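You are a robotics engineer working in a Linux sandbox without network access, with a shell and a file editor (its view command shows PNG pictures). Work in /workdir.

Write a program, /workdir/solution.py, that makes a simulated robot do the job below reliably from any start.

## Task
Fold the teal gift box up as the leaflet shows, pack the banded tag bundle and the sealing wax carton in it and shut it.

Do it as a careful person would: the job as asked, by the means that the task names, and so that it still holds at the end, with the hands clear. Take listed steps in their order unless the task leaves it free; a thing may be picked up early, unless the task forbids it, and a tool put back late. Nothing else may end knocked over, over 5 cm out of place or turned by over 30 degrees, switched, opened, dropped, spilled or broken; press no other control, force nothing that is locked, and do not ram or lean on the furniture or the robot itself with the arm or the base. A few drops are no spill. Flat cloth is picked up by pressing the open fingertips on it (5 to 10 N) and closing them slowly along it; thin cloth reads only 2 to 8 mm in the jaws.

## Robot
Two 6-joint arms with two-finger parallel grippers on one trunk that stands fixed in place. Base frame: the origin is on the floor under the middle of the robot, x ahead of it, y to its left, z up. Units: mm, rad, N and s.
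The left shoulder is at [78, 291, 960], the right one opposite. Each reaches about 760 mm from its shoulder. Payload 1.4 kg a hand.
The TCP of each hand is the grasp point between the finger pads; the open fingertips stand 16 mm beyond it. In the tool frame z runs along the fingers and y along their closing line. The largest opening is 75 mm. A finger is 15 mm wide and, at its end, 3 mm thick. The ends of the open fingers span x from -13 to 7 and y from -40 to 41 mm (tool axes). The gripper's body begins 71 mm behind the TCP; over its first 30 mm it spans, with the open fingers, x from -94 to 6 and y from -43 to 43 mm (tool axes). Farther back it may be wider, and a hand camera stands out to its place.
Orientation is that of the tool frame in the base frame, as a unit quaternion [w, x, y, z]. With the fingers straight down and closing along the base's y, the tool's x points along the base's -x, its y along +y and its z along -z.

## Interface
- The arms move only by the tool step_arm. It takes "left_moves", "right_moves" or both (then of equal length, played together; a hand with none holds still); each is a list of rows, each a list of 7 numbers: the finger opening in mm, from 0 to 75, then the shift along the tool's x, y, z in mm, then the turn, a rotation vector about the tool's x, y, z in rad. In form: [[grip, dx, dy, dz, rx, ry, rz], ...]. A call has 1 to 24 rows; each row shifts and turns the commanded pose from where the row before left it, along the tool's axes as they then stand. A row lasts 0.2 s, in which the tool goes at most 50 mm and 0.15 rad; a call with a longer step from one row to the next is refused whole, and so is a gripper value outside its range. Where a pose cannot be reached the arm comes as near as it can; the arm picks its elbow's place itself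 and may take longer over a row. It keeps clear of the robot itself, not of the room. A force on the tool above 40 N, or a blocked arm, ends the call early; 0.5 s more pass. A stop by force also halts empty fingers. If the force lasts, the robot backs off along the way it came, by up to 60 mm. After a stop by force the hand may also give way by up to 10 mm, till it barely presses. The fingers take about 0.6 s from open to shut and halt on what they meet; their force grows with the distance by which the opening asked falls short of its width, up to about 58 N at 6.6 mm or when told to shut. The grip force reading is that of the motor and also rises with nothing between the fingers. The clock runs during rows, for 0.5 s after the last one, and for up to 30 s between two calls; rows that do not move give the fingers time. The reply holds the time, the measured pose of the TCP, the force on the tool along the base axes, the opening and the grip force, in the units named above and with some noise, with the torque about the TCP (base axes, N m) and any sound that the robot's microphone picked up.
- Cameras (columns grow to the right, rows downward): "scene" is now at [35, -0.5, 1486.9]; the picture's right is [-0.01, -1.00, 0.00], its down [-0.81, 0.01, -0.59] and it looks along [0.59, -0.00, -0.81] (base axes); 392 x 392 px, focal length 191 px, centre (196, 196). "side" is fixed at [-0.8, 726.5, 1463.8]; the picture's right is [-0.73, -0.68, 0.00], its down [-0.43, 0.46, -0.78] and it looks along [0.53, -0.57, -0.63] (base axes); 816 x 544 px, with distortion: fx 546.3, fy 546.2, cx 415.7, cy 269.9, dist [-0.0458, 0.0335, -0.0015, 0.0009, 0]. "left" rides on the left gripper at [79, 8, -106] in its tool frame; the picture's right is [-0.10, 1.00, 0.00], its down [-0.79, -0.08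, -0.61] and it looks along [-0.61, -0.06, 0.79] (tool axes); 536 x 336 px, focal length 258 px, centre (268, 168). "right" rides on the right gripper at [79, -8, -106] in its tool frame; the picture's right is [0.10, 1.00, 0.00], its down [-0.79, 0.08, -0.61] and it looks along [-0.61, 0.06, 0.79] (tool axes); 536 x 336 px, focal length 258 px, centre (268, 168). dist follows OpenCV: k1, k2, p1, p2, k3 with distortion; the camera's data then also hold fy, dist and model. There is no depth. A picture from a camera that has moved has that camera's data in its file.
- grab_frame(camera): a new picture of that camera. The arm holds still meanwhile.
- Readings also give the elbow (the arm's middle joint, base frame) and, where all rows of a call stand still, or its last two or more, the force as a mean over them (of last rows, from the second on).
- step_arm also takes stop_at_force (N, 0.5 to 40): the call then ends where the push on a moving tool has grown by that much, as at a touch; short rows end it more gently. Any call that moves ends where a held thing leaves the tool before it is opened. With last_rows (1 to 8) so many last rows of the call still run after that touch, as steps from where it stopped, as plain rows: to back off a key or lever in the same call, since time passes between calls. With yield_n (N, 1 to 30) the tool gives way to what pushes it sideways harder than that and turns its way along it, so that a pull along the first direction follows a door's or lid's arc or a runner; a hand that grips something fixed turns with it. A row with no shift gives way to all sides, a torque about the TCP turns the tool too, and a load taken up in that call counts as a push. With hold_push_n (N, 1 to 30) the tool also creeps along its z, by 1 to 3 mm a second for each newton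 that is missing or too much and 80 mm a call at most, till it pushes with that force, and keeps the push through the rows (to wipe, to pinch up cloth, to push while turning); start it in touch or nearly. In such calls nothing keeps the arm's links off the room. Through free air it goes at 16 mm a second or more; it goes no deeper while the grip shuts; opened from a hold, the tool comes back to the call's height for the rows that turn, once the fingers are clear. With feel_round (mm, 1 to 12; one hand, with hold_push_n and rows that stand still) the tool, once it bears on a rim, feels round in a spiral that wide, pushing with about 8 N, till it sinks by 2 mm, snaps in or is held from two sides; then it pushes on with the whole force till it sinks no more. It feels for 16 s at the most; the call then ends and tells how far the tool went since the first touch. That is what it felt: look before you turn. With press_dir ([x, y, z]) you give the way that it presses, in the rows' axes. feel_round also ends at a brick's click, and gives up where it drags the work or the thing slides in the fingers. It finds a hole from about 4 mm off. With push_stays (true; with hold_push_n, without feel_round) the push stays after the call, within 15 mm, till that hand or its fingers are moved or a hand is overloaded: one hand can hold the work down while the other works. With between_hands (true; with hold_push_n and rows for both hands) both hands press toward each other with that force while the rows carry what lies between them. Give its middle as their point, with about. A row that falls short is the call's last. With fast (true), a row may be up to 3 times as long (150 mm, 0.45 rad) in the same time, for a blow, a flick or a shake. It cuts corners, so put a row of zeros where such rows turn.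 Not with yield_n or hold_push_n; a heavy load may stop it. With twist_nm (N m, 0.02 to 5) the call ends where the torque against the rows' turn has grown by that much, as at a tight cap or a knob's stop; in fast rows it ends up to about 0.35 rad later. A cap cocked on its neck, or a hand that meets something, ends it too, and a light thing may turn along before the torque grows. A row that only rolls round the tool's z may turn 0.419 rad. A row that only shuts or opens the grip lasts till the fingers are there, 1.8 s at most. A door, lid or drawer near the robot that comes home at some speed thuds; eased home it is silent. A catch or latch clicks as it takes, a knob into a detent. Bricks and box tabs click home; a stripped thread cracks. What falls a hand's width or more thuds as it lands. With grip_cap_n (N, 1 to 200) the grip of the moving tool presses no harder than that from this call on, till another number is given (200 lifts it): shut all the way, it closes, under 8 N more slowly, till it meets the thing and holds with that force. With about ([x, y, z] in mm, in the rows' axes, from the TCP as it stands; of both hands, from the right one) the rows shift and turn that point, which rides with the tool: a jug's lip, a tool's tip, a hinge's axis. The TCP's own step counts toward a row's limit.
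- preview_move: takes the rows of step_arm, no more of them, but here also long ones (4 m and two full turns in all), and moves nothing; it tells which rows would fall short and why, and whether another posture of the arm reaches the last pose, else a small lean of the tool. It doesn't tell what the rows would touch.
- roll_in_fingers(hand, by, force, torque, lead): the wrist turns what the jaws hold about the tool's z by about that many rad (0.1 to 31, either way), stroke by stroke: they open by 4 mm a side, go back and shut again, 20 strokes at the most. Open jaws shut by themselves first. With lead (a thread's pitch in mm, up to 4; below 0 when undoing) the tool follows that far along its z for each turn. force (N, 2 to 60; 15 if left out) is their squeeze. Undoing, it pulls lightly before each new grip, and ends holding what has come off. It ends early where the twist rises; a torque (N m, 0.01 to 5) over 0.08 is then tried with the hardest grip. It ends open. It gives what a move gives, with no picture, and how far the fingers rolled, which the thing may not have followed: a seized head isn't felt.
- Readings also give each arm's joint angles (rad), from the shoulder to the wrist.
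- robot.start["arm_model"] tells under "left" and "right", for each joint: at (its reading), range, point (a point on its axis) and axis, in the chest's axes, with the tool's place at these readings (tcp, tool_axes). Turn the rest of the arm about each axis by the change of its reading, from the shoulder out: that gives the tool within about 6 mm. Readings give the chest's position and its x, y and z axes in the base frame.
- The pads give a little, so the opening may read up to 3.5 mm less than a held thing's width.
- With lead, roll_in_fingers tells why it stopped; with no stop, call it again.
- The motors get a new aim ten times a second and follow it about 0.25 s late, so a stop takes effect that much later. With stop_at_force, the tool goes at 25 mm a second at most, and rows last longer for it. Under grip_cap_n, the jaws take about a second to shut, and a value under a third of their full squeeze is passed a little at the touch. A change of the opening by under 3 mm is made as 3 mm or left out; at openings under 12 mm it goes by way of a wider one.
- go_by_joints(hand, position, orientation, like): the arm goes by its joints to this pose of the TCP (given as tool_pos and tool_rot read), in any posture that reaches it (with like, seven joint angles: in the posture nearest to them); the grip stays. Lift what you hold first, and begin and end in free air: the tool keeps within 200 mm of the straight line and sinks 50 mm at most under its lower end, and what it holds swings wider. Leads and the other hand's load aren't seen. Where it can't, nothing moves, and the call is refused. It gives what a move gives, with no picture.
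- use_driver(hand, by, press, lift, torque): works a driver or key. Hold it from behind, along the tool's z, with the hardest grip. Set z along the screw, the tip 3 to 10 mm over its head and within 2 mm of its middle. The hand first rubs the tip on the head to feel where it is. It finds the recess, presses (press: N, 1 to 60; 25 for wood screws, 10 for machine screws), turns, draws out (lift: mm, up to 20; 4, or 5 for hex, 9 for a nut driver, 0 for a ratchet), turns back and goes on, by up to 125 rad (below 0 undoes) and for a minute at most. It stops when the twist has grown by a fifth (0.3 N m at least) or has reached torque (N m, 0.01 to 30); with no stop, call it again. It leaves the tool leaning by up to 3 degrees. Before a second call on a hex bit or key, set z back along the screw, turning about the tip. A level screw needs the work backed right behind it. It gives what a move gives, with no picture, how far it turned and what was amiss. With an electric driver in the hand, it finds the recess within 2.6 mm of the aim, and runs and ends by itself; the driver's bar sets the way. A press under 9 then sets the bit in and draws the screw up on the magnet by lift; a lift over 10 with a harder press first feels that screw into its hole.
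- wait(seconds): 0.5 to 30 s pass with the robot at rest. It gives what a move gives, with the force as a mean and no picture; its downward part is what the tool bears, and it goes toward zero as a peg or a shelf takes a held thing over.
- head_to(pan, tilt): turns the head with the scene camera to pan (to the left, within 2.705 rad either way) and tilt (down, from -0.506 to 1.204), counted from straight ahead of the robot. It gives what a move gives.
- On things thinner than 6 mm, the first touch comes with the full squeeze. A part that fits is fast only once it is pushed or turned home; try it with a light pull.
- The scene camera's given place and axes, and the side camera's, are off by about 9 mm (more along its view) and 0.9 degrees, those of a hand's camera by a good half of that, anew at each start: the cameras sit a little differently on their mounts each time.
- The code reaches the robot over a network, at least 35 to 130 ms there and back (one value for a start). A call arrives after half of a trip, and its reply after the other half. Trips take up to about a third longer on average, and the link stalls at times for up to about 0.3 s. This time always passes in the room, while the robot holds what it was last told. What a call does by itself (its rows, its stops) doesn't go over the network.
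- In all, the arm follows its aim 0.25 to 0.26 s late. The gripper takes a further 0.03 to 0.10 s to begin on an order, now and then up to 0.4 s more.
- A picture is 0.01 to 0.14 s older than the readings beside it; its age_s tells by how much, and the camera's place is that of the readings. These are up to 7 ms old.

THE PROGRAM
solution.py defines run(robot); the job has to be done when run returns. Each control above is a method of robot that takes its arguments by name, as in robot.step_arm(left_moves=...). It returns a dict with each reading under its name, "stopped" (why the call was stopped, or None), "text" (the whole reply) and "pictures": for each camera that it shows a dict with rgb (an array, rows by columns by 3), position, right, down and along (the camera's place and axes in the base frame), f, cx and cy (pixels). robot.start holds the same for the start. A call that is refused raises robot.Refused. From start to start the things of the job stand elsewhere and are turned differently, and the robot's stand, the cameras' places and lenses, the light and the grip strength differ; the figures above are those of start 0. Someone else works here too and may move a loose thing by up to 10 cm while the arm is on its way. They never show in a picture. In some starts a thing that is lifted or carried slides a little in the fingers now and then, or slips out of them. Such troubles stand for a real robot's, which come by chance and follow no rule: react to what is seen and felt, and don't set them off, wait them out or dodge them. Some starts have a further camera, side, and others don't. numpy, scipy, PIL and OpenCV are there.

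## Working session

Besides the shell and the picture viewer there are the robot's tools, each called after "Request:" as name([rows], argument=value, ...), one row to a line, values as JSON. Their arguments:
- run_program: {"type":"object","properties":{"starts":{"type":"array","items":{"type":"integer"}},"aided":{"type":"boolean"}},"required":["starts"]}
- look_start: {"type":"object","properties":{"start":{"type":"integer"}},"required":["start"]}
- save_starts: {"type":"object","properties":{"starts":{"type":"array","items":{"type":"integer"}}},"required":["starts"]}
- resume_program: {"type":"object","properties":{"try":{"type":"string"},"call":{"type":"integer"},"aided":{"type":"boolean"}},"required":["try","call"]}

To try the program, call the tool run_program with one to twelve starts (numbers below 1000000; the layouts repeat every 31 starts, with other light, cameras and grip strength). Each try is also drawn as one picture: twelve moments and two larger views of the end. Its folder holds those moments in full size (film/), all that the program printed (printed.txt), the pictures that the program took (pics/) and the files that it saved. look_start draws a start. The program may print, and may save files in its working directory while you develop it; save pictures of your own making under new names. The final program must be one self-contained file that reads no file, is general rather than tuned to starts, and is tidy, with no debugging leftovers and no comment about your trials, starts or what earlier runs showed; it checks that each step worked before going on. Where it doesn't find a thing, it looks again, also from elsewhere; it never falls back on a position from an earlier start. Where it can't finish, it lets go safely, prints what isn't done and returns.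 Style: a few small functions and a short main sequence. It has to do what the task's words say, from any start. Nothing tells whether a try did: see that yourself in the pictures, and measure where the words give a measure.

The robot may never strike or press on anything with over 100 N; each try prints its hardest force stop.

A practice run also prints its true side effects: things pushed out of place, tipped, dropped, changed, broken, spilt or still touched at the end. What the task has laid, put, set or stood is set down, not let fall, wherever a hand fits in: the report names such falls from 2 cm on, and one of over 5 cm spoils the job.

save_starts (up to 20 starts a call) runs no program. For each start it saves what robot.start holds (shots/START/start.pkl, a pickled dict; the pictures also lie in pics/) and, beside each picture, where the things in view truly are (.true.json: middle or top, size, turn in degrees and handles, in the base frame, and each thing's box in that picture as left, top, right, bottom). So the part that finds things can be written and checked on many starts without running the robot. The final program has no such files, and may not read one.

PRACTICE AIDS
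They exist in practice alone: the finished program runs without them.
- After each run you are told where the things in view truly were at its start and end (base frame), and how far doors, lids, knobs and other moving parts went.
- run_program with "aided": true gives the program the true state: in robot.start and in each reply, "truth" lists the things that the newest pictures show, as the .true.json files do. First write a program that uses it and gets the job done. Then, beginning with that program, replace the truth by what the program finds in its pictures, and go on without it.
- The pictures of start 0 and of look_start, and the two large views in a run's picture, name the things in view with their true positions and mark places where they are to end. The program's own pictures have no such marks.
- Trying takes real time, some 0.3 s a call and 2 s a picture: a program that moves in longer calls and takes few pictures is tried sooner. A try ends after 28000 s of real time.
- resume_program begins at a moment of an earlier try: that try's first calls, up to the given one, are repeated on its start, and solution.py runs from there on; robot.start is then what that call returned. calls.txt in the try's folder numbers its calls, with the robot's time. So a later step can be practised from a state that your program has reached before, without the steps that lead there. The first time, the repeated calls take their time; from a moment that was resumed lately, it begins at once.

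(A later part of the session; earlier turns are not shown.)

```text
truly, parts that move: teal gift box left lid wing turns from 90 (shut) to 0 (open) degrees: 0 at the start, 0 to 0.1 on the way, 0.1 at the end; teal gift box left back ear turns from 90 (shut) to 0 (open) degrees: 0 at the start, -13.9 to 161.8 on the way, 88.9 at the end; teal gift box left side turns from 90 (shut) to 0 (open) degrees: 0 at the start, 0 to 141.3 on the way, 82.1 at the end; teal gift box lid turns from 90 (shut) to 0 (open) degrees: 0 at the start, -0.1 to 0.2 on the way, 0 at the end; teal gift box lid flap turns from 90 (shut) to 0 (open) degrees: 0 at the start, 0 to 0 on the way, 0 at the end; teal gift box back wall turns from 90 (shut) to 0 (open) degrees: -0 at the start, -0.3 to 0.3 on the way, -0 at the end; teal gift box inner wall turns from 90 (shut) to 0 (open) degrees: -0 at the start, -0 to 8.8 on the way, 5.5 at the end; teal gift box wall top turns from 90 (shut) to 0 (open) degrees: -0 at the start, -0 to 155.8 on the way, 88.7 at the end
TROUBLE the hands do not get to the box
real 3503 sim 712

start 3: the program ran to its end; ended at 731 s after 357 calls; force stops 0; side effects: none; picture: runs/052_start3/film.png
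truly, at the start (base frame, mm): teal gift box middle [408.0, 242.0, 751.0], turned 26.0 degrees; banded tag bundle middle [555.0, -130.0, 764.0], turned 146.0 degrees; teal gift box inside top [408.0, 244.0, 753.0], turned 26.0 degrees; sealing wax carton middle [495.0, -210.0, 764.0], turned 139.0 degrees; teal gift box back wall middle [359.0, 343.0, 751.0], turned to 0.0 degrees (shut 90.0, open 0.0); teal gift box left side middle [301.0, 190.0, 751.0], turned to 0.0 degrees (shut 90.0, open 0.0); teal gift box left back ear middle [252.0, 290.0, 751.0], turned to 0.0 degrees (shut 90.0, open 0.0); teal gift box right side middle [516.0, 294.0, 751.0], turned to -0.0 degrees (shut 90.0, open 0.0); teal gift box right back ear middle [467.0, 395.0, 751.0], turned to 0.0 degrees (shut 90.0, open 0.0); teal gift box front wall middle [457.0, 141.0, 751.0], turned to -0.0 degrees (shut 90.0, open 0.0); teal gift box lid middle [313.0, 439.0, 751.0], turned to 0.0 degrees (shut 90.0, open 0.0); teal gift box left front ear middle [350.0, 89.0, 751.0], turned to -0.0 degrees (shut 90.0, open 0.0); teal gift box left lid wing middle [213.0, 395.0, 751.0], turned to 0.0 degrees (shut 90.0, open 0.0); teal gift box wall top middle [470.0, 115.0, 751.0], turned to -0.0 degrees (shut 90.0, open 0.0); teal gift box right lid wing middle [410.0, 490.0, 751.0], turned to 0.0 degrees (shut 90.0, open 0.0); teal gift box inner wall middle [482.0, 90.0, 751.0], turned to 0.0 degrees (shut 90.0, open 0.0)
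truly, at the end (base frame, mm): teal gift box middle [446.0, 121.0, 752.0], turned 30.0 degrees; banded tag bundle middle [502.0, -33.0, 758.0], turned -150.0 degrees; teal gift box inside top [445.0, 123.0, 753.0], turned 30.0 degrees; sealing wax carton middle [495.0, -210.0, 764.0], turned 139.0 degrees; teal gift box lid flap middle [286.0, 401.0, 752.0], turned to 0.0 degrees (shut 90.0, open 0.0); teal gift box lid middle [337.0, 312.0, 752.0], turned to -0.0 degrees (shut 90.0, open 0.0); teal gift box right lid wing middle [430.0, 369.0, 752.0], turned to 0.8 degrees (shut 90.0, open 0.0); teal gift box left lid wing middle [240.0, 260.0, 752.0], turned to 0.3 degrees (shut 90.0, open 0.0); teal gift box back wall middle [390.0, 219.0, 752.0], turned to 0.0 degrees (shut 90.0, open 0.0); teal gift box right back ear middle [464.0, 230.0, 781.0], turned to 85.5 degrees (shut 90.0, open 0.0); small order board middle [525.0, -170.0, 753.0], turned 143.0 degrees
truly, parts that move: teal gift box back wall turns from 90 (shut) to 0 (open) degrees: 0 at the start, -0.2 to 0.8 on the way, 0 at the end; teal gift box left side turns from 90 (shut) to 0 (open) degrees: 0 at the start, 0 to 139.9 on the way, 81.7 at the end; teal gift box left back ear turns from 90 (shut) to 0 (open) degrees: 0 at the start, -10.9 to 159.9 on the way, 87.4 at the end; teal gift box right side turns from 90 (shut) to 0 (open) degrees: -0 at the start, -0 to 139.7 on the way, 81.1 at the end; teal gift box right back ear turns from 90 (shut) to 0 (open) degrees: 0 at the start, -10.9 to 158.8 on the way, 85.5 at the end; teal gift box front wall turns from 90 (shut) to 0 (open) degrees: -0 at the start, -0.1 to 50 on the way, 16.6 at the end; teal gift box lid turns from 90 (shut)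 to 0 (open) degrees: 0 at the start, 0 to 0.1 on the way, -0 at the end; teal gift box left front ear turns from 90 (shut) to 0 (open) degrees: -0 at the start, -11 to 133.1 on the way, 72.3 at the end
TROUBLE the inner wall does not lock
real 3728 sim 731

start 7: the program ran to its end; ended at 543 s after 273 calls; force stops 3, the hardest at 40 N; side effects: none; picture: runs/052_start7/film.png
truly, at the start (base frame, mm): teal gift box middle [462.0, 159.0, 751.0], turned 30.0 degrees; banded tag bundle middle [579.0, -235.0, 764.0], turned 2.0 degrees; teal gift box inside top [461.0, 161.0, 753.0], turned 30.0 degrees; sealing wax carton middle [581.0, -135.0, 764.0], turned -5.0 degrees; teal gift box left back ear middle [302.0, 196.0, 751.0], turned to 0.0 degrees (shut 90.0, open 0.0); teal gift box left side middle [358.0, 99.0, 751.0], turned to 0.0 degrees (shut 90.0, open 0.0); teal gift box back wall middle [406.0, 256.0, 751.0], turned to -0.0 degrees (shut 90.0, open 0.0); teal gift box left lid wing middle [256.0, 297.0, 751.0], turned to 0.0 degrees (shut 90.0, open 0.0); teal gift box left front ear middle [414.0, 2.0, 751.0], turned to -0.0 degrees (shut 90.0, open 0.0); teal gift box lid middle [352.0, 349.0, 751.0], turned to 0.0 degrees (shut 90.0, open 0.0); teal gift box front wall middle [518.0, 62.0, 751.0], turned to -0.0 degrees (shut 90.0, open 0.0); teal gift box wall top middle [532.0, 37.0, 751.0], turned to -0.0 degrees (shut 90.0, open 0.0); teal gift box right back ear middle [509.0, 316.0, 751.0], turned to 0.0 degrees (shut 90.0, open 0.0); teal gift box right side middle [565.0, 219.0, 751.0], turned to 0.0 degrees (shut 90.0, open 0.0); teal gift box inner wall middle [546.0, 12.0, 751.0], turned to -0.0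 degrees (shut 90.0, open 0.0); teal gift box lid flap middle [301.0, 438.0, 751.0], turned to 0.0 degrees (shut 90.0, open 0.0)
truly, at the end (base frame, mm): teal gift box middle [398.0, 136.0, 752.0], turned -21.0 degrees; banded tag bundle middle [579.0, -235.0, 764.0], turned 2.0 degrees; teal gift box inside top [399.0, 138.0, 753.0], turned -21.0 degrees; sealing wax carton middle [581.0, -135.0, 764.0], turned -5.0 degrees; teal gift box left lid wing middle [374.0, 383.0, 752.0], turned to 0.3 degrees (shut 90.0, open 0.0); teal gift box lid flap middle [511.0, 437.0, 752.0], turned to 0.0 degrees (shut 90.0, open 0.0); teal gift box left back ear middle [362.0, 240.0, 782.0], turned to 88.4 degrees (shut 90.0, open 0.0); teal gift box lid middle [475.0, 341.0, 751.0], turned to 0.0 degrees (shut 90.0, open 0.0); teal gift box back wall middle [437.0, 241.0, 752.0], turned to -0.0 degrees (shut 90.0, open 0.0); teal gift box left side middle [306.0, 171.0, 777.0], turned to 79.7 degrees (shut 90.0, open 0.0); teal gift box right back ear middle [496.0, 196.0, 781.0], turned to 74.9 degrees (shut 90.0, open 0.0); teal gift box right lid wing middle [579.0, 306.0, 752.0], turned to 0.0 degrees (shut 90.0, open 0.0); small order board middle [580.0, -185.0, 753.0], turned -1.0 degrees
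truly, parts that move: teal gift box left back ear turns from 90 (shut) to 0 (open) degrees: 0 at the start, -5.7 to 162.3 on the way, 88.4 at the end; teal gift box left side turns from 90 (shut) to 0 (open) degrees: 0 at the start, 0 to 137.4 on the way, 79.7 at the end; teal gift box back wall turns from 90 (shut) to 0 (open) degrees: -0 at the start, -0.3 to 0.7 on the way, -0 at the end; teal gift box left lid wing turns from 90 (shut) to 0 (open) degrees: 0 at the start, 0 to 0.3 on the way, 0.3 at the end; teal gift box left front ear turns from 90 (shut) to 0 (open) degrees: -0 at the start, -5.7 to 134.7 on the way, 73.4 at the end; teal gift box lid turns from 90 (shut) to 0 (open) degrees: 0 at the start, 0 to 0.1 on the way, 0 at the end; teal gift box front wall turns from 90 (shut) to 0 (open) degrees: -0 at the start, -0.1 to 19 on the way, 13.7 at the end; teal gift box wall top turns from 90 (shut) to 0 (open) degrees: -0 at the start, -0 to 145.3 on the way, 82.8 at the end
TROUBLE the hands do not get to the box
real 2449 sim 543

start 8: the program ran to its end; ended at 854 s after 408 calls; force stops 1, the hardest at 40 N; side effects: none; picture: runs/052_start8/film.png
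truly, at the start (base frame, mm): teal gift box middle [465.0, 165.0, 751.0], turned 24.0 degrees; banded tag bundle middle [377.0, -291.0, 764.0], turned -4.0 degrees; teal gift box inside top [464.0, 166.0, 753.0], turned 24.0 degrees; sealing wax carton middle [390.0, -192.0, 764.0], turned -11.0 degrees; teal gift box lid flap middle [334.0, 459.0, 751.0], turned to -0.0 degrees (shut 90.0, open 0.0); teal gift box left lid wing middle [275.0, 324.0, 751.0], turned to 0.0 degrees (shut 90.0, open 0.0); small order board middle [384.0, -242.0, 753.0], turned -7.0 degrees; teal gift box lid middle [376.0, 365.0, 751.0], turned to 0.0 degrees (shut 90.0, open 0.0); teal gift box left front ear middle [401.0, 14.0, 751.0], turned to -0.0 degrees (shut 90.0, open 0.0); teal gift box right lid wing middle [475.0, 413.0, 751.0], turned to 0.0 degrees (shut 90.0, open 0.0); teal gift box left side middle [356.0, 116.0, 751.0], turned to 0.0 degrees (shut 90.0, open 0.0); teal gift box left back ear middle [310.0, 219.0, 751.0], turned to 0.0 degrees (shut 90.0, open 0.0); teal gift box back wall middle [419.0, 268.0, 751.0], turned to -0.0 degrees (shut 90.0, open 0.0); teal gift box inner wall middle [534.0, 10.0, 751.0], turned to 0.0 degrees (shut 90.0, open 0.0); teal gift box wall top middle [522.0, 36.0, 751.0], turned to -0.0 degrees (shut 90.0, open 0.0); teal gift box front wall middle [511.0, 62.0, 751.0], turned to -0.0 degrees (shut 90.0, open 0.0)
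truly, at the end (base frame, mm): teal gift box middle [411.0, 161.0, 752.0], turned 5.0 degrees; banded tag bundle middle [377.0, -291.0, 764.0], turned -4.0 degrees; teal gift box inside top [411.0, 162.0, 753.0], turned 5.0 degrees; sealing wax carton middle [390.0, -192.0, 764.0], turned -11.0 degrees; teal gift box lid flap middle [385.0, 481.0, 752.0], turned to 0.0 degrees (shut 90.0, open 0.0); teal gift box left lid wing middle [284.0, 373.0, 752.0], turned to 0.1 degrees (shut 90.0, open 0.0); teal gift box lid middle [393.0, 379.0, 751.0], turned to 0.0 degrees (shut 90.0, open 0.0); small order board middle [384.0, -242.0, 753.0], turned -7.0 degrees; teal gift box left back ear middle [335.0, 239.0, 781.0], turned to 87.8 degrees (shut 90.0, open 0.0); teal gift box right lid wing middle [502.0, 391.0, 752.0], turned to 0.2 degrees (shut 90.0, open 0.0); teal gift box back wall middle [402.0, 272.0, 751.0], turned to -0.0 degrees (shut 90.0, open 0.0); teal gift box right back ear middle [473.0, 250.0, 781.0], turned to 87.3 degrees (shut 90.0, open 0.0); teal gift box left side middle [314.0, 153.0, 777.0], turned to 82.0 degrees (shut 90.0, open 0.0)
truly, parts that move: teal gift box lid flap turns from 90 (shut) to 0 (open) degrees: -0 at the start, -0 to -0 on the way, 0 at the end; teal gift box left lid wing turns from 90 (shut) to 0 (open) degrees: 0 at the start, 0 to 0.1 on the way, 0.1 at the end; teal gift box lid turns from 90 (shut) to 0 (open) degrees: 0 at the start, -0.1 to 0.1 on the way, 0 at the end; teal gift box left front ear turns from 90 (shut) to 0 (open) degrees: -0 at the start, -11.8 to 124.7 on the way, 70 at the end; teal gift box right lid wing turns from 90 (shut) to 0 (open) degrees: 0 at the start, 0 to 0.2 on the way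, 0.2 at the end; teal gift box left side turns from 90 (shut) to 0 (open) degrees: 0 at the start, 0 to 140.3 on the way, 82 at the end; teal gift box left back ear turns from 90 (shut) to 0 (open) degrees: 0 at the start, -11.8 to 159.1 on the way, 87.8 at the end; teal gift box back wall turns from 90 (shut) to 0 (open) degrees: -0 at the start, -0.1 to 0.3 on the way, -0 at the end
TROUBLE the inner wall does not lock
real 4316 sim 854

start 10: the program ran to its end; ended at 749 s after 362 calls; force stops 7, the hardest at 40 N; side effects: none; picture: runs/052_start10/film.png
truly, at the start (base frame, mm): teal gift box middle [367.0, 62.0, 751.0], turned -22.0 degrees; banded tag bundle middle [513.0, -303.0, 764.0], turned -11.0 degrees; teal gift box inside top [368.0, 63.0, 753.0], turned -22.0 degrees; sealing wax carton middle [537.0, -206.0, 764.0], turned -18.0 degrees; teal gift box left side middle [256.0, 106.0, 751.0], turned to 0.0 degrees (shut 90.0, open 0.0); teal gift box left front ear middle [215.0, 2.0, 751.0], turned to -0.0 degrees (shut 90.0, open 0.0); teal gift box front wall middle [326.0, -42.0, 751.0], turned to -0.0 degrees (shut 90.0, open 0.0); teal gift box wall top middle [315.0, -69.0, 751.0], turned to -0.0 degrees (shut 90.0, open 0.0); teal gift box inner wall middle [304.0, -96.0, 751.0], turned to -0.0 degrees (shut 90.0, open 0.0); teal gift box left back ear middle [298.0, 210.0, 751.0], turned to 0.0 degrees (shut 90.0, open 0.0); teal gift box back wall middle [409.0, 166.0, 751.0], turned to -0.0 degrees (shut 90.0, open 0.0); small order board middle [525.0, -254.0, 753.0], turned -14.0 degrees; teal gift box right side middle [478.0, 17.0, 751.0], turned to 0.0 degrees (shut 90.0, open 0.0); teal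 gift box right front ear middle [437.0, -87.0, 751.0], turned to -0.0 degrees (shut 90.0, open 0.0); teal gift box right back ear middle [520.0, 121.0, 751.0], turned to 0.0 degrees (shut 90.0, open 0.0); teal gift box left lid wing middle [349.0, 309.0, 751.0], turned to 0.0 degrees (shut 90.0, open 0.0)
truly, at the end (base frame, mm): teal gift box middle [384.0, 128.0, 752.0], turned -19.0 degrees; banded tag bundle middle [513.0, -303.0, 764.0], turned -11.0 degrees; teal gift box inside top [385.0, 130.0, 753.0], turned -19.0 degrees; sealing wax carton middle [537.0, -206.0, 764.0], turned -18.0 degrees; teal gift box left lid wing middle [355.0, 374.0, 752.0], turned to 0.4 degrees (shut 90.0, open 0.0); teal gift box lid flap middle [491.0, 432.0, 752.0], turned to 0.0 degrees (shut 90.0, open 0.0); teal gift box lid middle [457.0, 335.0, 751.0], turned to -0.0 degrees (shut 90.0, open 0.0); teal gift box left back ear middle [347.0, 233.0, 781.0], turned to 83.4 degrees (shut 90.0, open 0.0); small order board middle [525.0, -254.0, 753.0], turned -14.0 degrees; teal gift box back wall middle [421.0, 234.0, 751.0], turned to -0.0 degrees (shut 90.0, open 0.0); teal gift box left side middle [292.0, 161.0, 777.0], turned to 80.7 degrees (shut 90.0, open 0.0); teal gift box right lid wing middle [561.0, 302.0, 752.0], turned to 0.3 degrees (shut 90.0, open 0.0); teal gift box right back ear middle [482.0, 193.0, 780.0], turned to 68.6 degrees (shut 90.0, open 0.0)
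truly, parts that move: teal gift box left side turns from 90 (shut) to 0 (open) degrees: 0 at the start, 0 to 138.6 on the way, 80.7 at the end; teal gift box left front ear turns from 90 (shut) to 0 (open) degrees: -0 at the start, -8.3 to 127.8 on the way, 71.7 at the end; teal gift box front wall turns from 90 (shut) to 0 (open) degrees: -0 at the start, -0.8 to 52.5 on the way, 13.6 at the end; teal gift box wall top turns from 90 (shut) to 0 (open) degrees: -0 at the start, -0 to 16.5 on the way, 9.4 at the end; teal gift box inner wall turns from 90 (shut) to 0 (open) degrees: -0 at the start, -0.1 to 147.4 on the way, 82.8 at the end; teal gift box left back ear turns from 90 (shut) to 0 (open) degrees: 0 at the start, -8.3 to 155.5 on the way, 83.4 at the end; teal gift box back wall turns from 90 (shut) to 0 (open) degrees: -0 at the start, -0.3 to 1 on the way, -0 at the end; teal gift box right side turns from 90 (shut) to 0 (open) degrees: 0 at the start, 0 to 139.3 on the way, 82 at the end
TROUBLE the inner wall does not lock
real 3639 sim 749

start 11: the program ran to its end; ended at 733 s after 366 calls; force stops 0; side effects: none; picture: runs/052_start11/film.png
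truly, at the start (base frame, mm): teal gift box middle [498.0, 227.0, 751.0], turned -1.0 degrees; banded tag bundle middle [496.0, -69.0, 764.0], turned 165.0 degrees; teal gift box inside top [498.0, 229.0, 753.0], turned -1.0 degrees; sealing wax carton middle [464.0, -164.0, 764.0], turned 158.0 degrees; teal gift box left side middle [379.0, 230.0, 751.0], turned to 0.0 degrees (shut 90.0, open 0.0); teal gift box left front ear middle [376.0, 117.0, 751.0], turned to -0.0 degrees (shut 90.0, open 0.0); teal gift box left back ear middle [381.0, 341.0, 751.0], turned to 0.0 degrees (shut 90.0, open 0.0); teal gift box front wall middle [496.0, 115.0, 751.0], turned to -0.0 degrees (shut 90.0, open 0.0); teal gift box back wall middle [501.0, 339.0, 751.0], turned to -0.0 degrees (shut 90.0, open 0.0); teal gift box wall top middle [495.0, 86.0, 751.0], turned to -0.0 degrees (shut 90.0, open 0.0); teal gift box inner wall middle [494.0, 57.0, 751.0], turned to -0.0 degrees (shut 90.0, open 0.0); teal gift box left lid wing middle [394.0, 452.0, 751.0], turned to 0.0 degrees (shut 90.0, open 0.0); teal gift box lid middle [503.0, 446.0, 751.0], turned to 0.0 degrees (shut 90.0, open 0.0); teal gift box right side middle [618.0, 224.0, 751.0], turned to 0.0 degrees (shut 90.0, open 0.0); teal gift box right front ear middle [615.0, 112.0, 751.0], turned to -0.0 degrees (shut 90.0, open 0.0); teal gift box right back ear middle [620.0, 336.0, 751.0], turned to 0.0 degrees (shut 90.0, open 0.0)
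truly, at the end (base frame, mm): teal gift box middle [443.0, 208.0, 752.0], turned 23.0 degrees; banded tag bundle middle [496.0, -68.0, 764.0], turned 165.0 degrees; teal gift box inside top [442.0, 210.0, 753.0], turned 23.0 degrees; sealing wax carton middle [464.0, -164.0, 764.0], turned 158.0 degrees; teal gift box lid flap middle [317.0, 505.0, 752.0], turned to 0.0 degrees (shut 90.0, open 0.0); teal gift box left lid wing middle [255.0, 371.0, 752.0], turned to 0.0 degrees (shut 90.0, open 0.0); teal gift box lid middle [357.0, 410.0, 751.0], turned to -0.0 degrees (shut 90.0, open 0.0); teal gift box right lid wing middle [457.0, 456.0, 752.0], turned to 0.7 degrees (shut 90.0, open 0.0); teal gift box left back ear middle [343.0, 258.0, 783.0], turned to 86.2 degrees (shut 90.0, open 0.0); teal gift box back wall middle [399.0, 312.0, 751.0], turned to -0.0 degrees (shut 90.0, open 0.0); teal gift box right back ear middle [473.0, 320.0, 782.0], turned to 74.3 degrees (shut 90.0, open 0.0); teal gift box left side middle [350.0, 169.0, 776.0], turned to 75.6 degrees (shut 90.0, open 0.0); teal gift box right side middle [534.0, 247.0, 777.0], turned to 79.6 degrees (shut 90.0, open 0.0)
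truly, parts that move: teal gift box left side turns from 90 (shut) to 0 (open) degrees: 0 at the start, 0 to 141.3 on the way, 75.6 at the end; teal gift box left front ear turns from 90 (shut) to 0 (open) degrees: -0 at the start, -13.9 to 127.2 on the way, 69.3 at the end; teal gift box left back ear turns from 90 (shut) to 0 (open) degrees: 0 at the start, -13.9 to 159.1 on the way, 86.2 at the end; teal gift box front wall turns from 90 (shut) to 0 (open) degrees: -0 at the start, -0.1 to 43.1 on the way, 19.8 at the end; teal gift box back wall turns from 90 (shut) to 0 (open) degrees: -0 at the start, -0.5 to 0.5 on the way, -0 at the end; teal gift box wall top turns from 90 (shut) to 0 (open) degrees: -0 at the start, -0 to 150 on the way, 84.5 at the end; teal gift box inner wall turns from 90 (shut) to 0 (open) degrees: -0 at the start, -0.6 to 15.4 on the way, 7.2 at the end; teal gift box left lid wing turns from 90 (shut) to 0 (open) degrees: 0 at the start, 0 to 0 on the way, 0 at the end
TROUBLE the hands do not get to the box
real 3498 sim 733
```

Request:
resume_program(try="051_start9", call=402, aided=true)

```text
start 9: the program ran to its end; ended at 881 s after 72 calls; force stops 0; side effects: none; picture: runs/053_start9/film.png
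truly, at the start (base frame, mm): teal gift box middle [402.0, 113.0, 751.0], turned 22.0 degrees; banded tag bundle middle [328.0, -292.0, 764.0], turned -4.0 degrees; teal gift box inside top [402.0, 114.0, 753.0], turned 22.0 degrees; sealing wax carton middle [341.0, -193.0, 764.0], turned -11.0 degrees; teal gift box lid flap middle [281.0, 411.0, 751.0], turned to 0.0 degrees (shut 90.0, open 0.0); teal gift box lid middle [320.0, 316.0, 751.0], turned to 0.0 degrees (shut 90.0, open 0.0); small order board middle [334.0, -242.0, 753.0], turned -7.0 degrees; teal gift box left front ear middle [334.0, -37.0, 751.0], turned to -0.0 degrees (shut 90.0, open 0.0); teal gift box right lid wing middle [420.0, 360.0, 751.0], turned to 0.0 degrees (shut 90.0, open 0.0); teal gift box left lid wing middle [217.0, 278.0, 751.0], turned to 0.0 degrees (shut 90.0, open 0.0); teal gift box inner wall middle [466.0, -44.0, 751.0], turned to -0.0 degrees (shut 90.0, open 0.0); teal gift box wall top middle [455.0, -18.0, 751.0], turned to -0.0 degrees (shut 90.0, open 0.0); teal gift box front wall middle [444.0, 9.0, 751.0], turned to -0.0 degrees (shut 90.0, open 0.0); teal gift box left side middle [291.0, 68.0, 751.0], turned to 0.0 degrees (shut 90.0, open 0.0); teal gift box back wall middle [360.0, 217.0, 751.0], turned to -0.0 degrees (shut 90.0, open 0.0); teal gift box right back ear middle [471.0, 261.0, 751.0], turned to 0.0 degrees (shut 90.0, open 0.0)
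truly, at the end (base frame, mm): teal gift box middle [324.0, -34.0, 751.0], turned -5.0 degrees; banded tag bundle middle [326.0, -66.0, 761.0], turned -6.0 degrees; teal gift box inside top [324.0, -32.0, 753.0], turned -5.0 degrees; sealing wax carton middle [332.0, 2.0, 761.0], turned -6.0 degrees; small order board middle [333.0, -254.0, 753.0], turned -7.0 degrees; teal gift box wall top middle [316.0, -117.0, 803.0], turned to 88.6 degrees (shut 90.0, open 0.0); teal gift box front wall middle [315.0, -120.0, 777.0], turned to 89.4 degrees (shut 90.0, open 0.0); teal gift box inner wall middle [316.0, -113.0, 778.0], turned to 90.6 degrees (shut 90.0, open 0.0); teal gift box right front ear middle [380.0, -123.0, 777.0], turned to 89.6 degrees (shut 90.0, open 0.0); teal gift box left front ear middle [251.0, -111.0, 777.0], turned to 89.6 degrees (shut 90.0, open 0.0)
truly, parts that move: teal gift box lid flap turns from 90 (shut) to 0 (open) degrees: 0 at the start, 0 to 111.7 on the way, 47.1 at the end; teal gift box lid turns from 90 (shut) to 0 (open) degrees: 0 at the start, -0.7 to 87.1 on the way, 50.3 at the end; teal gift box left front ear turns from 90 (shut) to 0 (open) degrees: -0 at the start, -12.8 to 132.1 on the way, 89.6 at the end; teal gift box right lid wing turns from 90 (shut) to 0 (open) degrees: 0 at the start, 0 to 166.7 on the way, 92.6 at the end; teal gift box left lid wing turns from 90 (shut) to 0 (open) degrees: 0 at the start, 0 to 162.7 on the way, 90.7 at the end; teal gift box inner wall turns from 90 (shut) to 0 (open) degrees: -0 at the start, -0.2 to 104.1 on the way, 90.6 at the end; teal gift box wall top turns from 90 (shut) to 0 (open) degrees: -0 at the start, -0 to 93.9 on the way, 88.6 at the end; teal gift box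 front wall turns from 90 (shut) to 0 (open) degrees: -0 at the start, -0.1 to 90.8 on the way, 89.4 at the end
real 818 sim 881
```

```bash
cd /workdir; sed -n '/== lock_front/,$p' runs/052_start8/log.txt | cut -c1-190 | head -150
```

```text
== lock_front
== fold front
  > fold_move l al0 pi0 fl1 le0 s0.14 c0.00 pair0.14
180 374s   l above+land e[-1 -2 -4] g74/0 o0.20  
   !181 stopped: stopped in row 2 (left hand): the force on the tool passed its limit at 40 N (th
181 375s   l grip e[-4 -3 0] g71/0   
   !182 stopped: stopped in row 13 (left hand): the held thing left the tool; the commanded pose 
182 378s   l fold+free e[-4 -10 -70] g52/0   near=78 inner=93 front=12
184 380s look l 108/124 d[0 -2 -0]  W inner:43/86 top:55/13 | inner=86
184 380s MARK fold 
  > pinch_move l si-1 al0 pi0 fl1 ti0 s0.13 c0.00 pair0.00
184 380s SHIFT [431 137 -12] -> [431 137 6] 
188 392s look l 89/104 d[-2 -2 1]  W inner:45/86 top:55/13 | 
189 394s   l above+down e[0 -1 0] g40/0   
190 397s   l grip e[1 1 -1] g2/32   near=83
191 398s   l hold e[1 1 -1] g2/32   
194 402s look l 92/105 d[1 1 0]  W inner:45/86 top:54/13 | box[432 138 6]
== raise_front
  > front_move r al0 pi0 fl0 s0.12 c0.00 pair0.12
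  > pinch_move l si-1 al40 pi0 fl0 ti0 s0.13 c0.00 pair0.00
199 410s look r 149/175 d[1 -4 0]  W inner:48/86 top:51/13 | 
201 415s   l above+down e[-1 -2 1] g40/0   
202 417s   l grip e[0 -1 1] g4/1   near=85 box[437 138 6]
203 418s   l hold e[-1 0 -1] g2/31   near=90 front=8
204 418s look r 135/163 d[-0 5 -0] E[-5 -6 0] W nfe:74/70 near:81/90 inner:48/85 top:48/13 | 
207 427s   r above+near+low+swing e[12 -29 -22] g75/0  h[2 -1 0] nfe=72 top=15 front=12 box[439 143 8]
208 428s   r out e[4 0 -5] g75/0   top=13 front=8
   SURPRISE {'front': np.float64(7.31005260261135), 'top': np.float64(54.66101635767029), 'inner': np.float64(47.48709409934767)}
210 431s look r 158/182 d[-10 -6 0]  W nfe:76/70 inner:50/85 top:51/13 | nfe=70 near=82 front=10
210 431s MARK raise_front 
== fold front
  > fold_move l al0 pi10 fl1 le0 s0.10 c0.03 pair0.10
215 442s look l 115/132 d[0 -1 0]  W inner:49/85 top:51/13 | 
216 445s   l above+land e[-3 -5 -4] g75/0 o0.08  
217 446s   l level e[-4 -5 -5] g75/0 o0.76  
218 448s   l grip e[-3 -6 -5] g60/14   box[440 137 8]
220 454s   l fold+free e[-1 -0 2] g75/0   near=75 inner=84 front=23 far=73 box[438 141 7]
221 454s look l 111/124 d[2 0 -0]  W near:81/75 inner:48/84 top:50/12 | 
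221 454s MARK fold 
== raise_front
  > front_move r al12 pi0 fl0 s0.11 c0.01 pair0.07
  > pinch_move l si1 al40 pi-30 fl0 ti0 s0.06 c0.06 pair0.00
226 469s look r 136/167 d[1 -1 0]  W near:81/75 inner:48/84 top:51/12 | 
228 474s   l above+down e[2 -4 1] g39/0   
229 476s   l grip e[-2 -1 -2] g3/30   front=12 ffe=70 far=88 box[430 142 7]
230 477s   l hold e[-6 1 -6] g3/29   
231 477s look r 58/155 BAD d[0 0 0]  W near:81/75 inner:48/84 top:51/12 front:21/11 far:74/88 | 
232 477s look r 87/110 d[20 9 -0] E[-11 -12 -1] W near:81/75 inner:48/84 top:50/12 front:20/11 far:77/88 | 
235 487s   r above+near+low+swing e[-10 -25 -23] g75/0  h[-5 -4 0] top=15 front=10 box[425 146 4]
236 489s   r out e[2 0 -5] g75/0   top=13 front=6 far=90
   SURPRISE {'front': np.float64(18.836320459109416), 'top': np.float64(158.64373340681112), 'inner': np.float64(-6.0), 'ffe': np.float64(27.14022502989001)}
238 491s look r 149/177 d[0 -2 -0] E[-4 -12 0] W nfe:82/70 inner:-6/84 top:160/13 front:20/15 ffe:23/68 | front=15 ffe=68 far=82 box[424 142 5]
238 491s MARK raise_front 
== fold front
238 491s MARK fold 
== raise_front
  > front_move r al0 pi0 fl0 s0.12 c0.00 pair0.12
  > pinch_move l si-1 al40 pi0 fl0 ti0 s0.13 c0.00 pair0.00
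240 501s look r 135/161 d[1 1 0] E[-4 -13 0] W nfe:82/70 inner:-6/84 top:161/13 front:20/15 ffe:22/68 | 
242 507s   l above+down e[1 0 1] g40/0   
243 509s   l grip e[4 1 1] g2/52   near=89 front=10 box[429 140 4]
244 510s   l hold e[2 3 -1] g2/31   
245 510s look r 130/155 d[-0 5 -0] E[-6 -17 0] W nfe:83/71 near:75/89 inner:-6/84 top:162/13 front:19/10 ffe:22/68 | 
248 519s   r above+near+low+swing e[5 -24 -17] g75/0  h[1 -2 0] nfe=73 front=14 box[431 144 6]
249 520s   r out e[3 -1 -5] g75/0   front=10
   SURPRISE {'front': np.float64(22.61333375689978), 'top': np.float64(162.10767782177194), 'inner': np.float64(7.822236425089827), 'ffe': np.float64(29.935105105641718)}
251 523s look r 143/177 d[-6 -4 0] E[-5 -15 -0] W nfe:81/70 inner:8/84 top:163/13 front:23/14 ffe:26/67 far:77/82 | nfe=70 near=82 front=14
251 523s MARK raise_front 
== fold front
251 523s MARK fold 
  > pinch_move l si-1 al0 pi0 fl1 ti0 s0.13 c0.00 pair0.00
252 535s SHIFT [426 128 6] -> [396 128 24] 
256 541s look l 36/101 BAD d[0 0 0] E[-5 -15 -0] W nfe:81/70 inner:8/84 top:163/13 front:23/14 ffe:26/67 far:77/82 | 
   SURPRISE {'ffe': np.float64(75.27274013755591)}
257 541s look l 74/137 d[-2 27 0] E[-1 -41 -0] W nfe:83/70 near:87/82 inner:8/84 top:163/13 front:24/14 fbe:83/88 ffe:75/67 | 
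258 549s   l above+down e[-1 -0 1] g40/0   
259 552s   l grip e[-1 1 -2] g2/32   near=88 front=12 box[427 143 5]
260 553s   l hold e[-1 1 -2] g2/32   
263 557s look l 55/92 d[-2 -8 0] E[13 -31 1] W nfe:83/70 inner:8/84 top:164/13 front:24/14 fbe:83/88 ffe:73/67 far:77/82 | near=82 front=14 box[385 165 22]
== raise_front
  > front_move r al0 pi-10 fl0 s0.10 c0.02 pair0.08
  > pinch_move l si1 al40 pi-30 fl0 ti0 s0.08 c0.06 pair0.00
   SURPRISE {'front': np.float64(34.98109606817469), 'top': np.float64(162.2481309460996), 'inner': np.float64(-5.999999999999999)}
268 567s look r 112/158 d[8 -4 -0] E[6 -31 1] W nfe:83/70 inner:-6/84 top:162/13 front:34/14 ffe:72/67 far:78/82 | 
270 575s   l above+down e[-1 -3 -1] g40/0   
271 577s   l grip e[-2 -1 -3] g3/33   front=9 far=89 box[380 163 22]
272 578s   l hold e[-5 2 -6] g2/32   
273 578s look r 72/140 d[1 4 -0] E[11 -33 0] W nfe:83/70 inner:-6/84 top:161/13 front:33/9 fbe:81/88 ffe:73/67 far:78/89 | 
276 588s   r above+near+low+swing e[2 8 8] g75/0  h[1 -3 -0] nfe=72 inner=110 top=17 front=12
277 590s   r out e[0 -3 -8] g75/0   nfe=70 inner=86 top=13
279 592s look r 107/150 d[7 1 -0] E[6 -36 0] W nfe:79/70 near:77/82 inner:-6/86 top:129/13 front:38/14 fbe:78/88 ffe:79/68 far:77/82 | front=14 far=82
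279 592s MARK raise_front 
== fold front
279 592s MARK fold 
  > pinch_move l si-1 al0 pi0 fl1 ti0 s0.14 c0.00 pair0.00
280 603s SHIFT [386 127 22] -> [446 127 4] 
   SURPRISE {'front': np.float64(78.83971826767458), 'top': np.float64(168.66471076246896), 'inner': np.float64(-6.0), 'nfe': np.float64(47.694635853584614)}
283 606s look l 73/108 d[-4 0 -0] E[9 -35 0] W nfe:48/70 inner:-6/86 top:169/13 front:78/14 fbe:78/88 ffe:77/68 far:76/82 | 
284 613s   l above+down e[2 -1 2] g40/0   
285 616s   l grip e[1 1 -0] g2/31   near=87
286 617s   l hold e[2 1 -0] g2/31   
289 621s look l 57/92 d[-3 -0 -0] E[3 -36 -0] W nfe:49/70 inner:-6/86 top:169/13 front:78/14 fbe:78/87 ffe:76/68 far:76/82 | near=82 box[447 164 5]
== roll_over
  > front_move r al0 pi-20 fl0 s0.07 c0.04 pair0.01
  > pinch_move l si-1 al40 pi30 fl1 ti0 s0.08 c0.06 pair0.00
294 631s look r 53/103 d[5 5 2] E[1 -39 -0] W nfe:50/70 inner:-6/86 top:169/13 front:80/14 ffe:78/68 far:76/82 | 
296 637s   l above+down e[-3 -1 1] g40/0   
297 639s   l grip e[1 -1 2] g2/53   near=89 front=9
298 641s   l hold e[-2 2 -0] g2/31   
299 641s look r 63/114 d[3 1 -0] E[-2 -39 0] W nfe:50/71 near:81/89 inner:-1/85 top:187/13 front:79/9 fbe:74/87 ffe:78/67 far:75/82 | 
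300 644s   r above+near e[5 -0 1] g75/0   
301 646s   r 0 e[11 16 16] g75/0  h[-1 -2 0] inner=106 top=16 front=13
303 648s   r 1 e[8 22 15] g46/0  h[-1 -2 0] nfe=74 inner=122 front=5 ffe=74
304 651s   r 2 e[-4 6 -5] g41/1  h[-1 -2 0] nfe=70 inner=93 top=9 front=-0 ffe=68
306 653s   r 3 e[-6 6 -12] g35/0  h[-1 -3 0] inner=90 top=11
307 656s   r 4 e[-5 -2 -15] g2/60  h[-1 -2 0] inner=71 top=8
309 658s   r 5 e[-6 -6 -16] g2/60  h[-2 -2 0] inner=79 top=12 front=10
310 662s   r out e[6 -4 2] g75/0   
   SURPRISE {'front': np.float64(37.287105836903294), 'top': np.float64(144.5269888059796), 'inner': np.float64(-6.0), 'ffe': np.float64(50.60312419197997)}
312 664s look r 88/132 d[-3 -1 -0] E[-1 -39 0] W nfe:79/70 inner:-6/79 top:145/12 front:38/9 fbe:73/87 ffe:49/68 far:71/82 | near=82
312 664s MARK roll_over 
== fold front
312 664s MARK fold 
== roll_over
  > front_move r al12 pi-30 fl0 s0.05 c0.07 pair0.05
  > pinch_move l si1 al40 pi-30 fl0 ti0 s0.06 c0.06 pair0.00
316 676s look r 78/121 d[1 -3 0] E[-2 -36 0] W nfe:79/70 inner:-6/79 top:146/12 front:38/9 ffe:50/68 far:71/82 | 
318 682s   l above+down e[-5 -3 1] g40/0   
319 683s   l grip e[-6 -3 -1] g2/55   far=89 box[438 163 4]
320 685s   l hold e[-9 -0 -5] g2/32   
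321 685s look r 40/103 BAD d[0 0 0] E[9 -35 0] W nfe:79/70 inner:-6/79 top:146/12 front:38/9 fbe:73/87 ffe:50/67 far:71/89 | 
322 685s look r 54/97 d[14 1 0] E[-5 -37 -0] W nfe:79/70 inner:-6/79 top:148/12 front:39/9 fbe:73/87 ffe:50/67 far:71/89 | 
323 690s   r above+near e[5 1 1] g75/0   
324 692s   r 0 e[10 19 19] g75/1  h[-3 -3 0] inner=112 top=17 front=3 far=91
326 694s   r 1 e[3 28 20] g45/0  h[-4 -3 -0] inner=87 top=11 front=-0
327 696s   r 2 e[-7 7 -2] g42/0  h[-4 -2 -0] inner=31 top=-0
329 698s   r 3 e[-13 10 -12] g32/0  h[-4 -3 0] nfe=73 inner=56 top=7
330 701s   r 4 e[-11 12 -12] g0/45  h[-4 -3 0] nfe=70 near=80 inner=59 front=2
332 703s   r 5 e[-8 5 -14] g0/46  h[-4 -2 0] 
333 708s   r out e[8 -0 3] g75/0   
335 710s look r 50/87 d[-2 4 -0] E[-1 -40 0] W nfe:79/70 inner:53/59 top:37/8 front:44/9 fbe:71/87 ffe:79/67 far:76/82 | front=9 far=82
335 710s MARK roll_over 
== fold front
335 710s MARK fold 
== roll_over
  > front_move r al-12 pi-20 fl0 s0.07 c0.05 pair0.03
  > pinch_move l si-1 al40 pi30 fl1 ti0 s0.08 c0.06 pair0.00
339 720s look r 57/90 d[3 0 -0] E[-3 -40 0] W nfe:79/70 inner:55/59 top:34/8 front:41/9 fbe:71/87 ffe:79/67 far:75/82 | 
341 726s   l above+down e[-2 -2 1] g40/0   
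342 728s   l grip e[4 -1 2] g2/57   near=89
```

```bash
cd /workdir; cut -c1-190 runs/053_start9/log.txt | head -120
```

```text
== fold flap
402 763s MARK fold flap=61 nfe=90 fw=94 nw=92 inner=90 top=89 front=89 near=89 fbe=86 nbe=89 ffe=90 far=90
== fold far wing
402 763s MARK fold 
== fold near wing
402 763s MARK fold 
== fold far wing
402 763s MARK fold 
== fold_ears
402 763s MARK fold_ears 
== shut
== lift_lid
  > lift_move l pi-10 fl0 s0.12 c0.02 pair0.09
  > pinch_move r si1 al-20 pi20 fl1 ti0 s0.08 c0.04 pair0.00
406 770s look l 111/168 d[-3 2 -0] E[-7 3 -0]  | 
408 775s   r above+down e[-5 1 -2] g40/0   
409 778s   r grip e[-5 -0 -4] g2/33   box[327 -9 -4] bundle[331 -40 761 -5] carton[334 26 761 -5]
410 779s   r hold e[-7 -0 -6] g2/34   
411 779s look l 78/102 d[6 0 0]   | 
413 780s   l above+down e[-2 -3 -2] g36/0   
414 784s   l grip e[-4 -4 -4] g2/29   
416 792s   l swing+free e[-2 -3 0] g40/0  h[-0 1 0] back=20
418 794s look l 105/115 d[0 -1 -0]   | 
418 794s MARK lift_lid 
== lower_lid
  > sweep_move l pi0 fl0 s0.14 c0.00 pair0.12
  > backstop r fl1 le45 to0 s0.12 c0.02 pair0.00
422 802s look l 105/129 d[-1 0 -1]   | 
425 806s   r above+down+hold e[-2 0 -2] g66/0   
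426 806s look l 84/108 d[1 0 -0]   | 
428 812s   l above+near+swing e[-3 -5 0] g0/42  h[1 -1 -1] lid=7 back=90 fbe=90
430 816s   l enter+hold e[-4 17 -14] g0/41  h[-1 -10 -7] lid=5 fbe=92 nbe=93 box[325 -21 -5] bundle[329 -53 761 -6] carton[333 14 761 -5]
431 819s   l out e[-1 -2 -2] g0/41   lid=2 back=53 box[326 -16 -5] bundle[329 -48 761 -5] carton[333 19 761 -5]
432 820s MARK lower_lid nbe=90
435 826s look s 156/167 d[-2 -8 -6] E[-6 2 1]  | lid=-0 back=39 fbe=86
436 826s look s 157/169 d[-0 0 -0] E[-6 2 1] W flap:68/61 | 
== lift_lid
436 826s MARK lift_lid 
== lower_lid
  > sweep_move l pi0 fl0 s-0.14 c0.28 pair-0.09
  > backstop r fl1 le45 to0 s0.12 c0.02 pair0.00
439 832s look l 29/29 d[1 0 -0] E[-6 2 1] W flap:68/61 | 
442 837s   r above+down+hold e[0 1 -1] g66/0   
443 837s look l 23/23 d[-0 -0 -0] E[-6 2 1] W flap:68/61 | 
445 842s   l above+near+swing e[-6 -5 1] g0/41  h[1 0 -1] lid=10 back=90 fbe=90
447 846s   l enter+hold e[-3 7 -5] g0/41  h[-1 -6 -5] lid=42 nbe=92 box[326 -25 -5] bundle[329 -57 761 -6] carton[333 11 761 -5]
448 848s MARK lower_lid 
  > tuck_move r fl0 pi0 to0 s0.11 c0.00 pair0.11
451 851s look r 92/106 d[-2 8 1]  W fbe:85/91 | 
453 853s   l hold e[-6 7 -6] g0/41   lid=44 box[325 -32 -5] bundle[328 -63 761 -6] carton[333 4 761 -6]
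455 854s look r 105/114 d[1 5 -0] E[-5 7 0] W fbe:85/91 | 
457 856s   l hold e[-4 10 -8] g0/41   lid=52
459 857s look r 73/79 d[1 2 -1] E[-6 5 -0] W fbe:85/91 | 
461 860s   r above+push e[-2 -2 -1] g0/42  h[0 -3 -3] flap=83 lid=62 nbe=90
462 861s   r last e[-2 -4 -2] g0/42 F5.0 h[0 -1 -3] flap=85 lid=67 back=87
463 862s   r last e[-2 -4 -3] g0/41 F5.4 h[0 -1 -3] 
464 863s   r last e[-2 -4 -4] g0/42 F5.8 h[-0 -1 -4] lid=68
467 869s   r over+home e[-0 1 0] g0/41  h[-1 -2 6] flap=24 lid=87 back=91
472 878s look s 171/209 d[-15 -3 -0] E[-5 3 -0]  | flap=47 lid=50 back=53 fbe=87
472 878s MARK shut 
```

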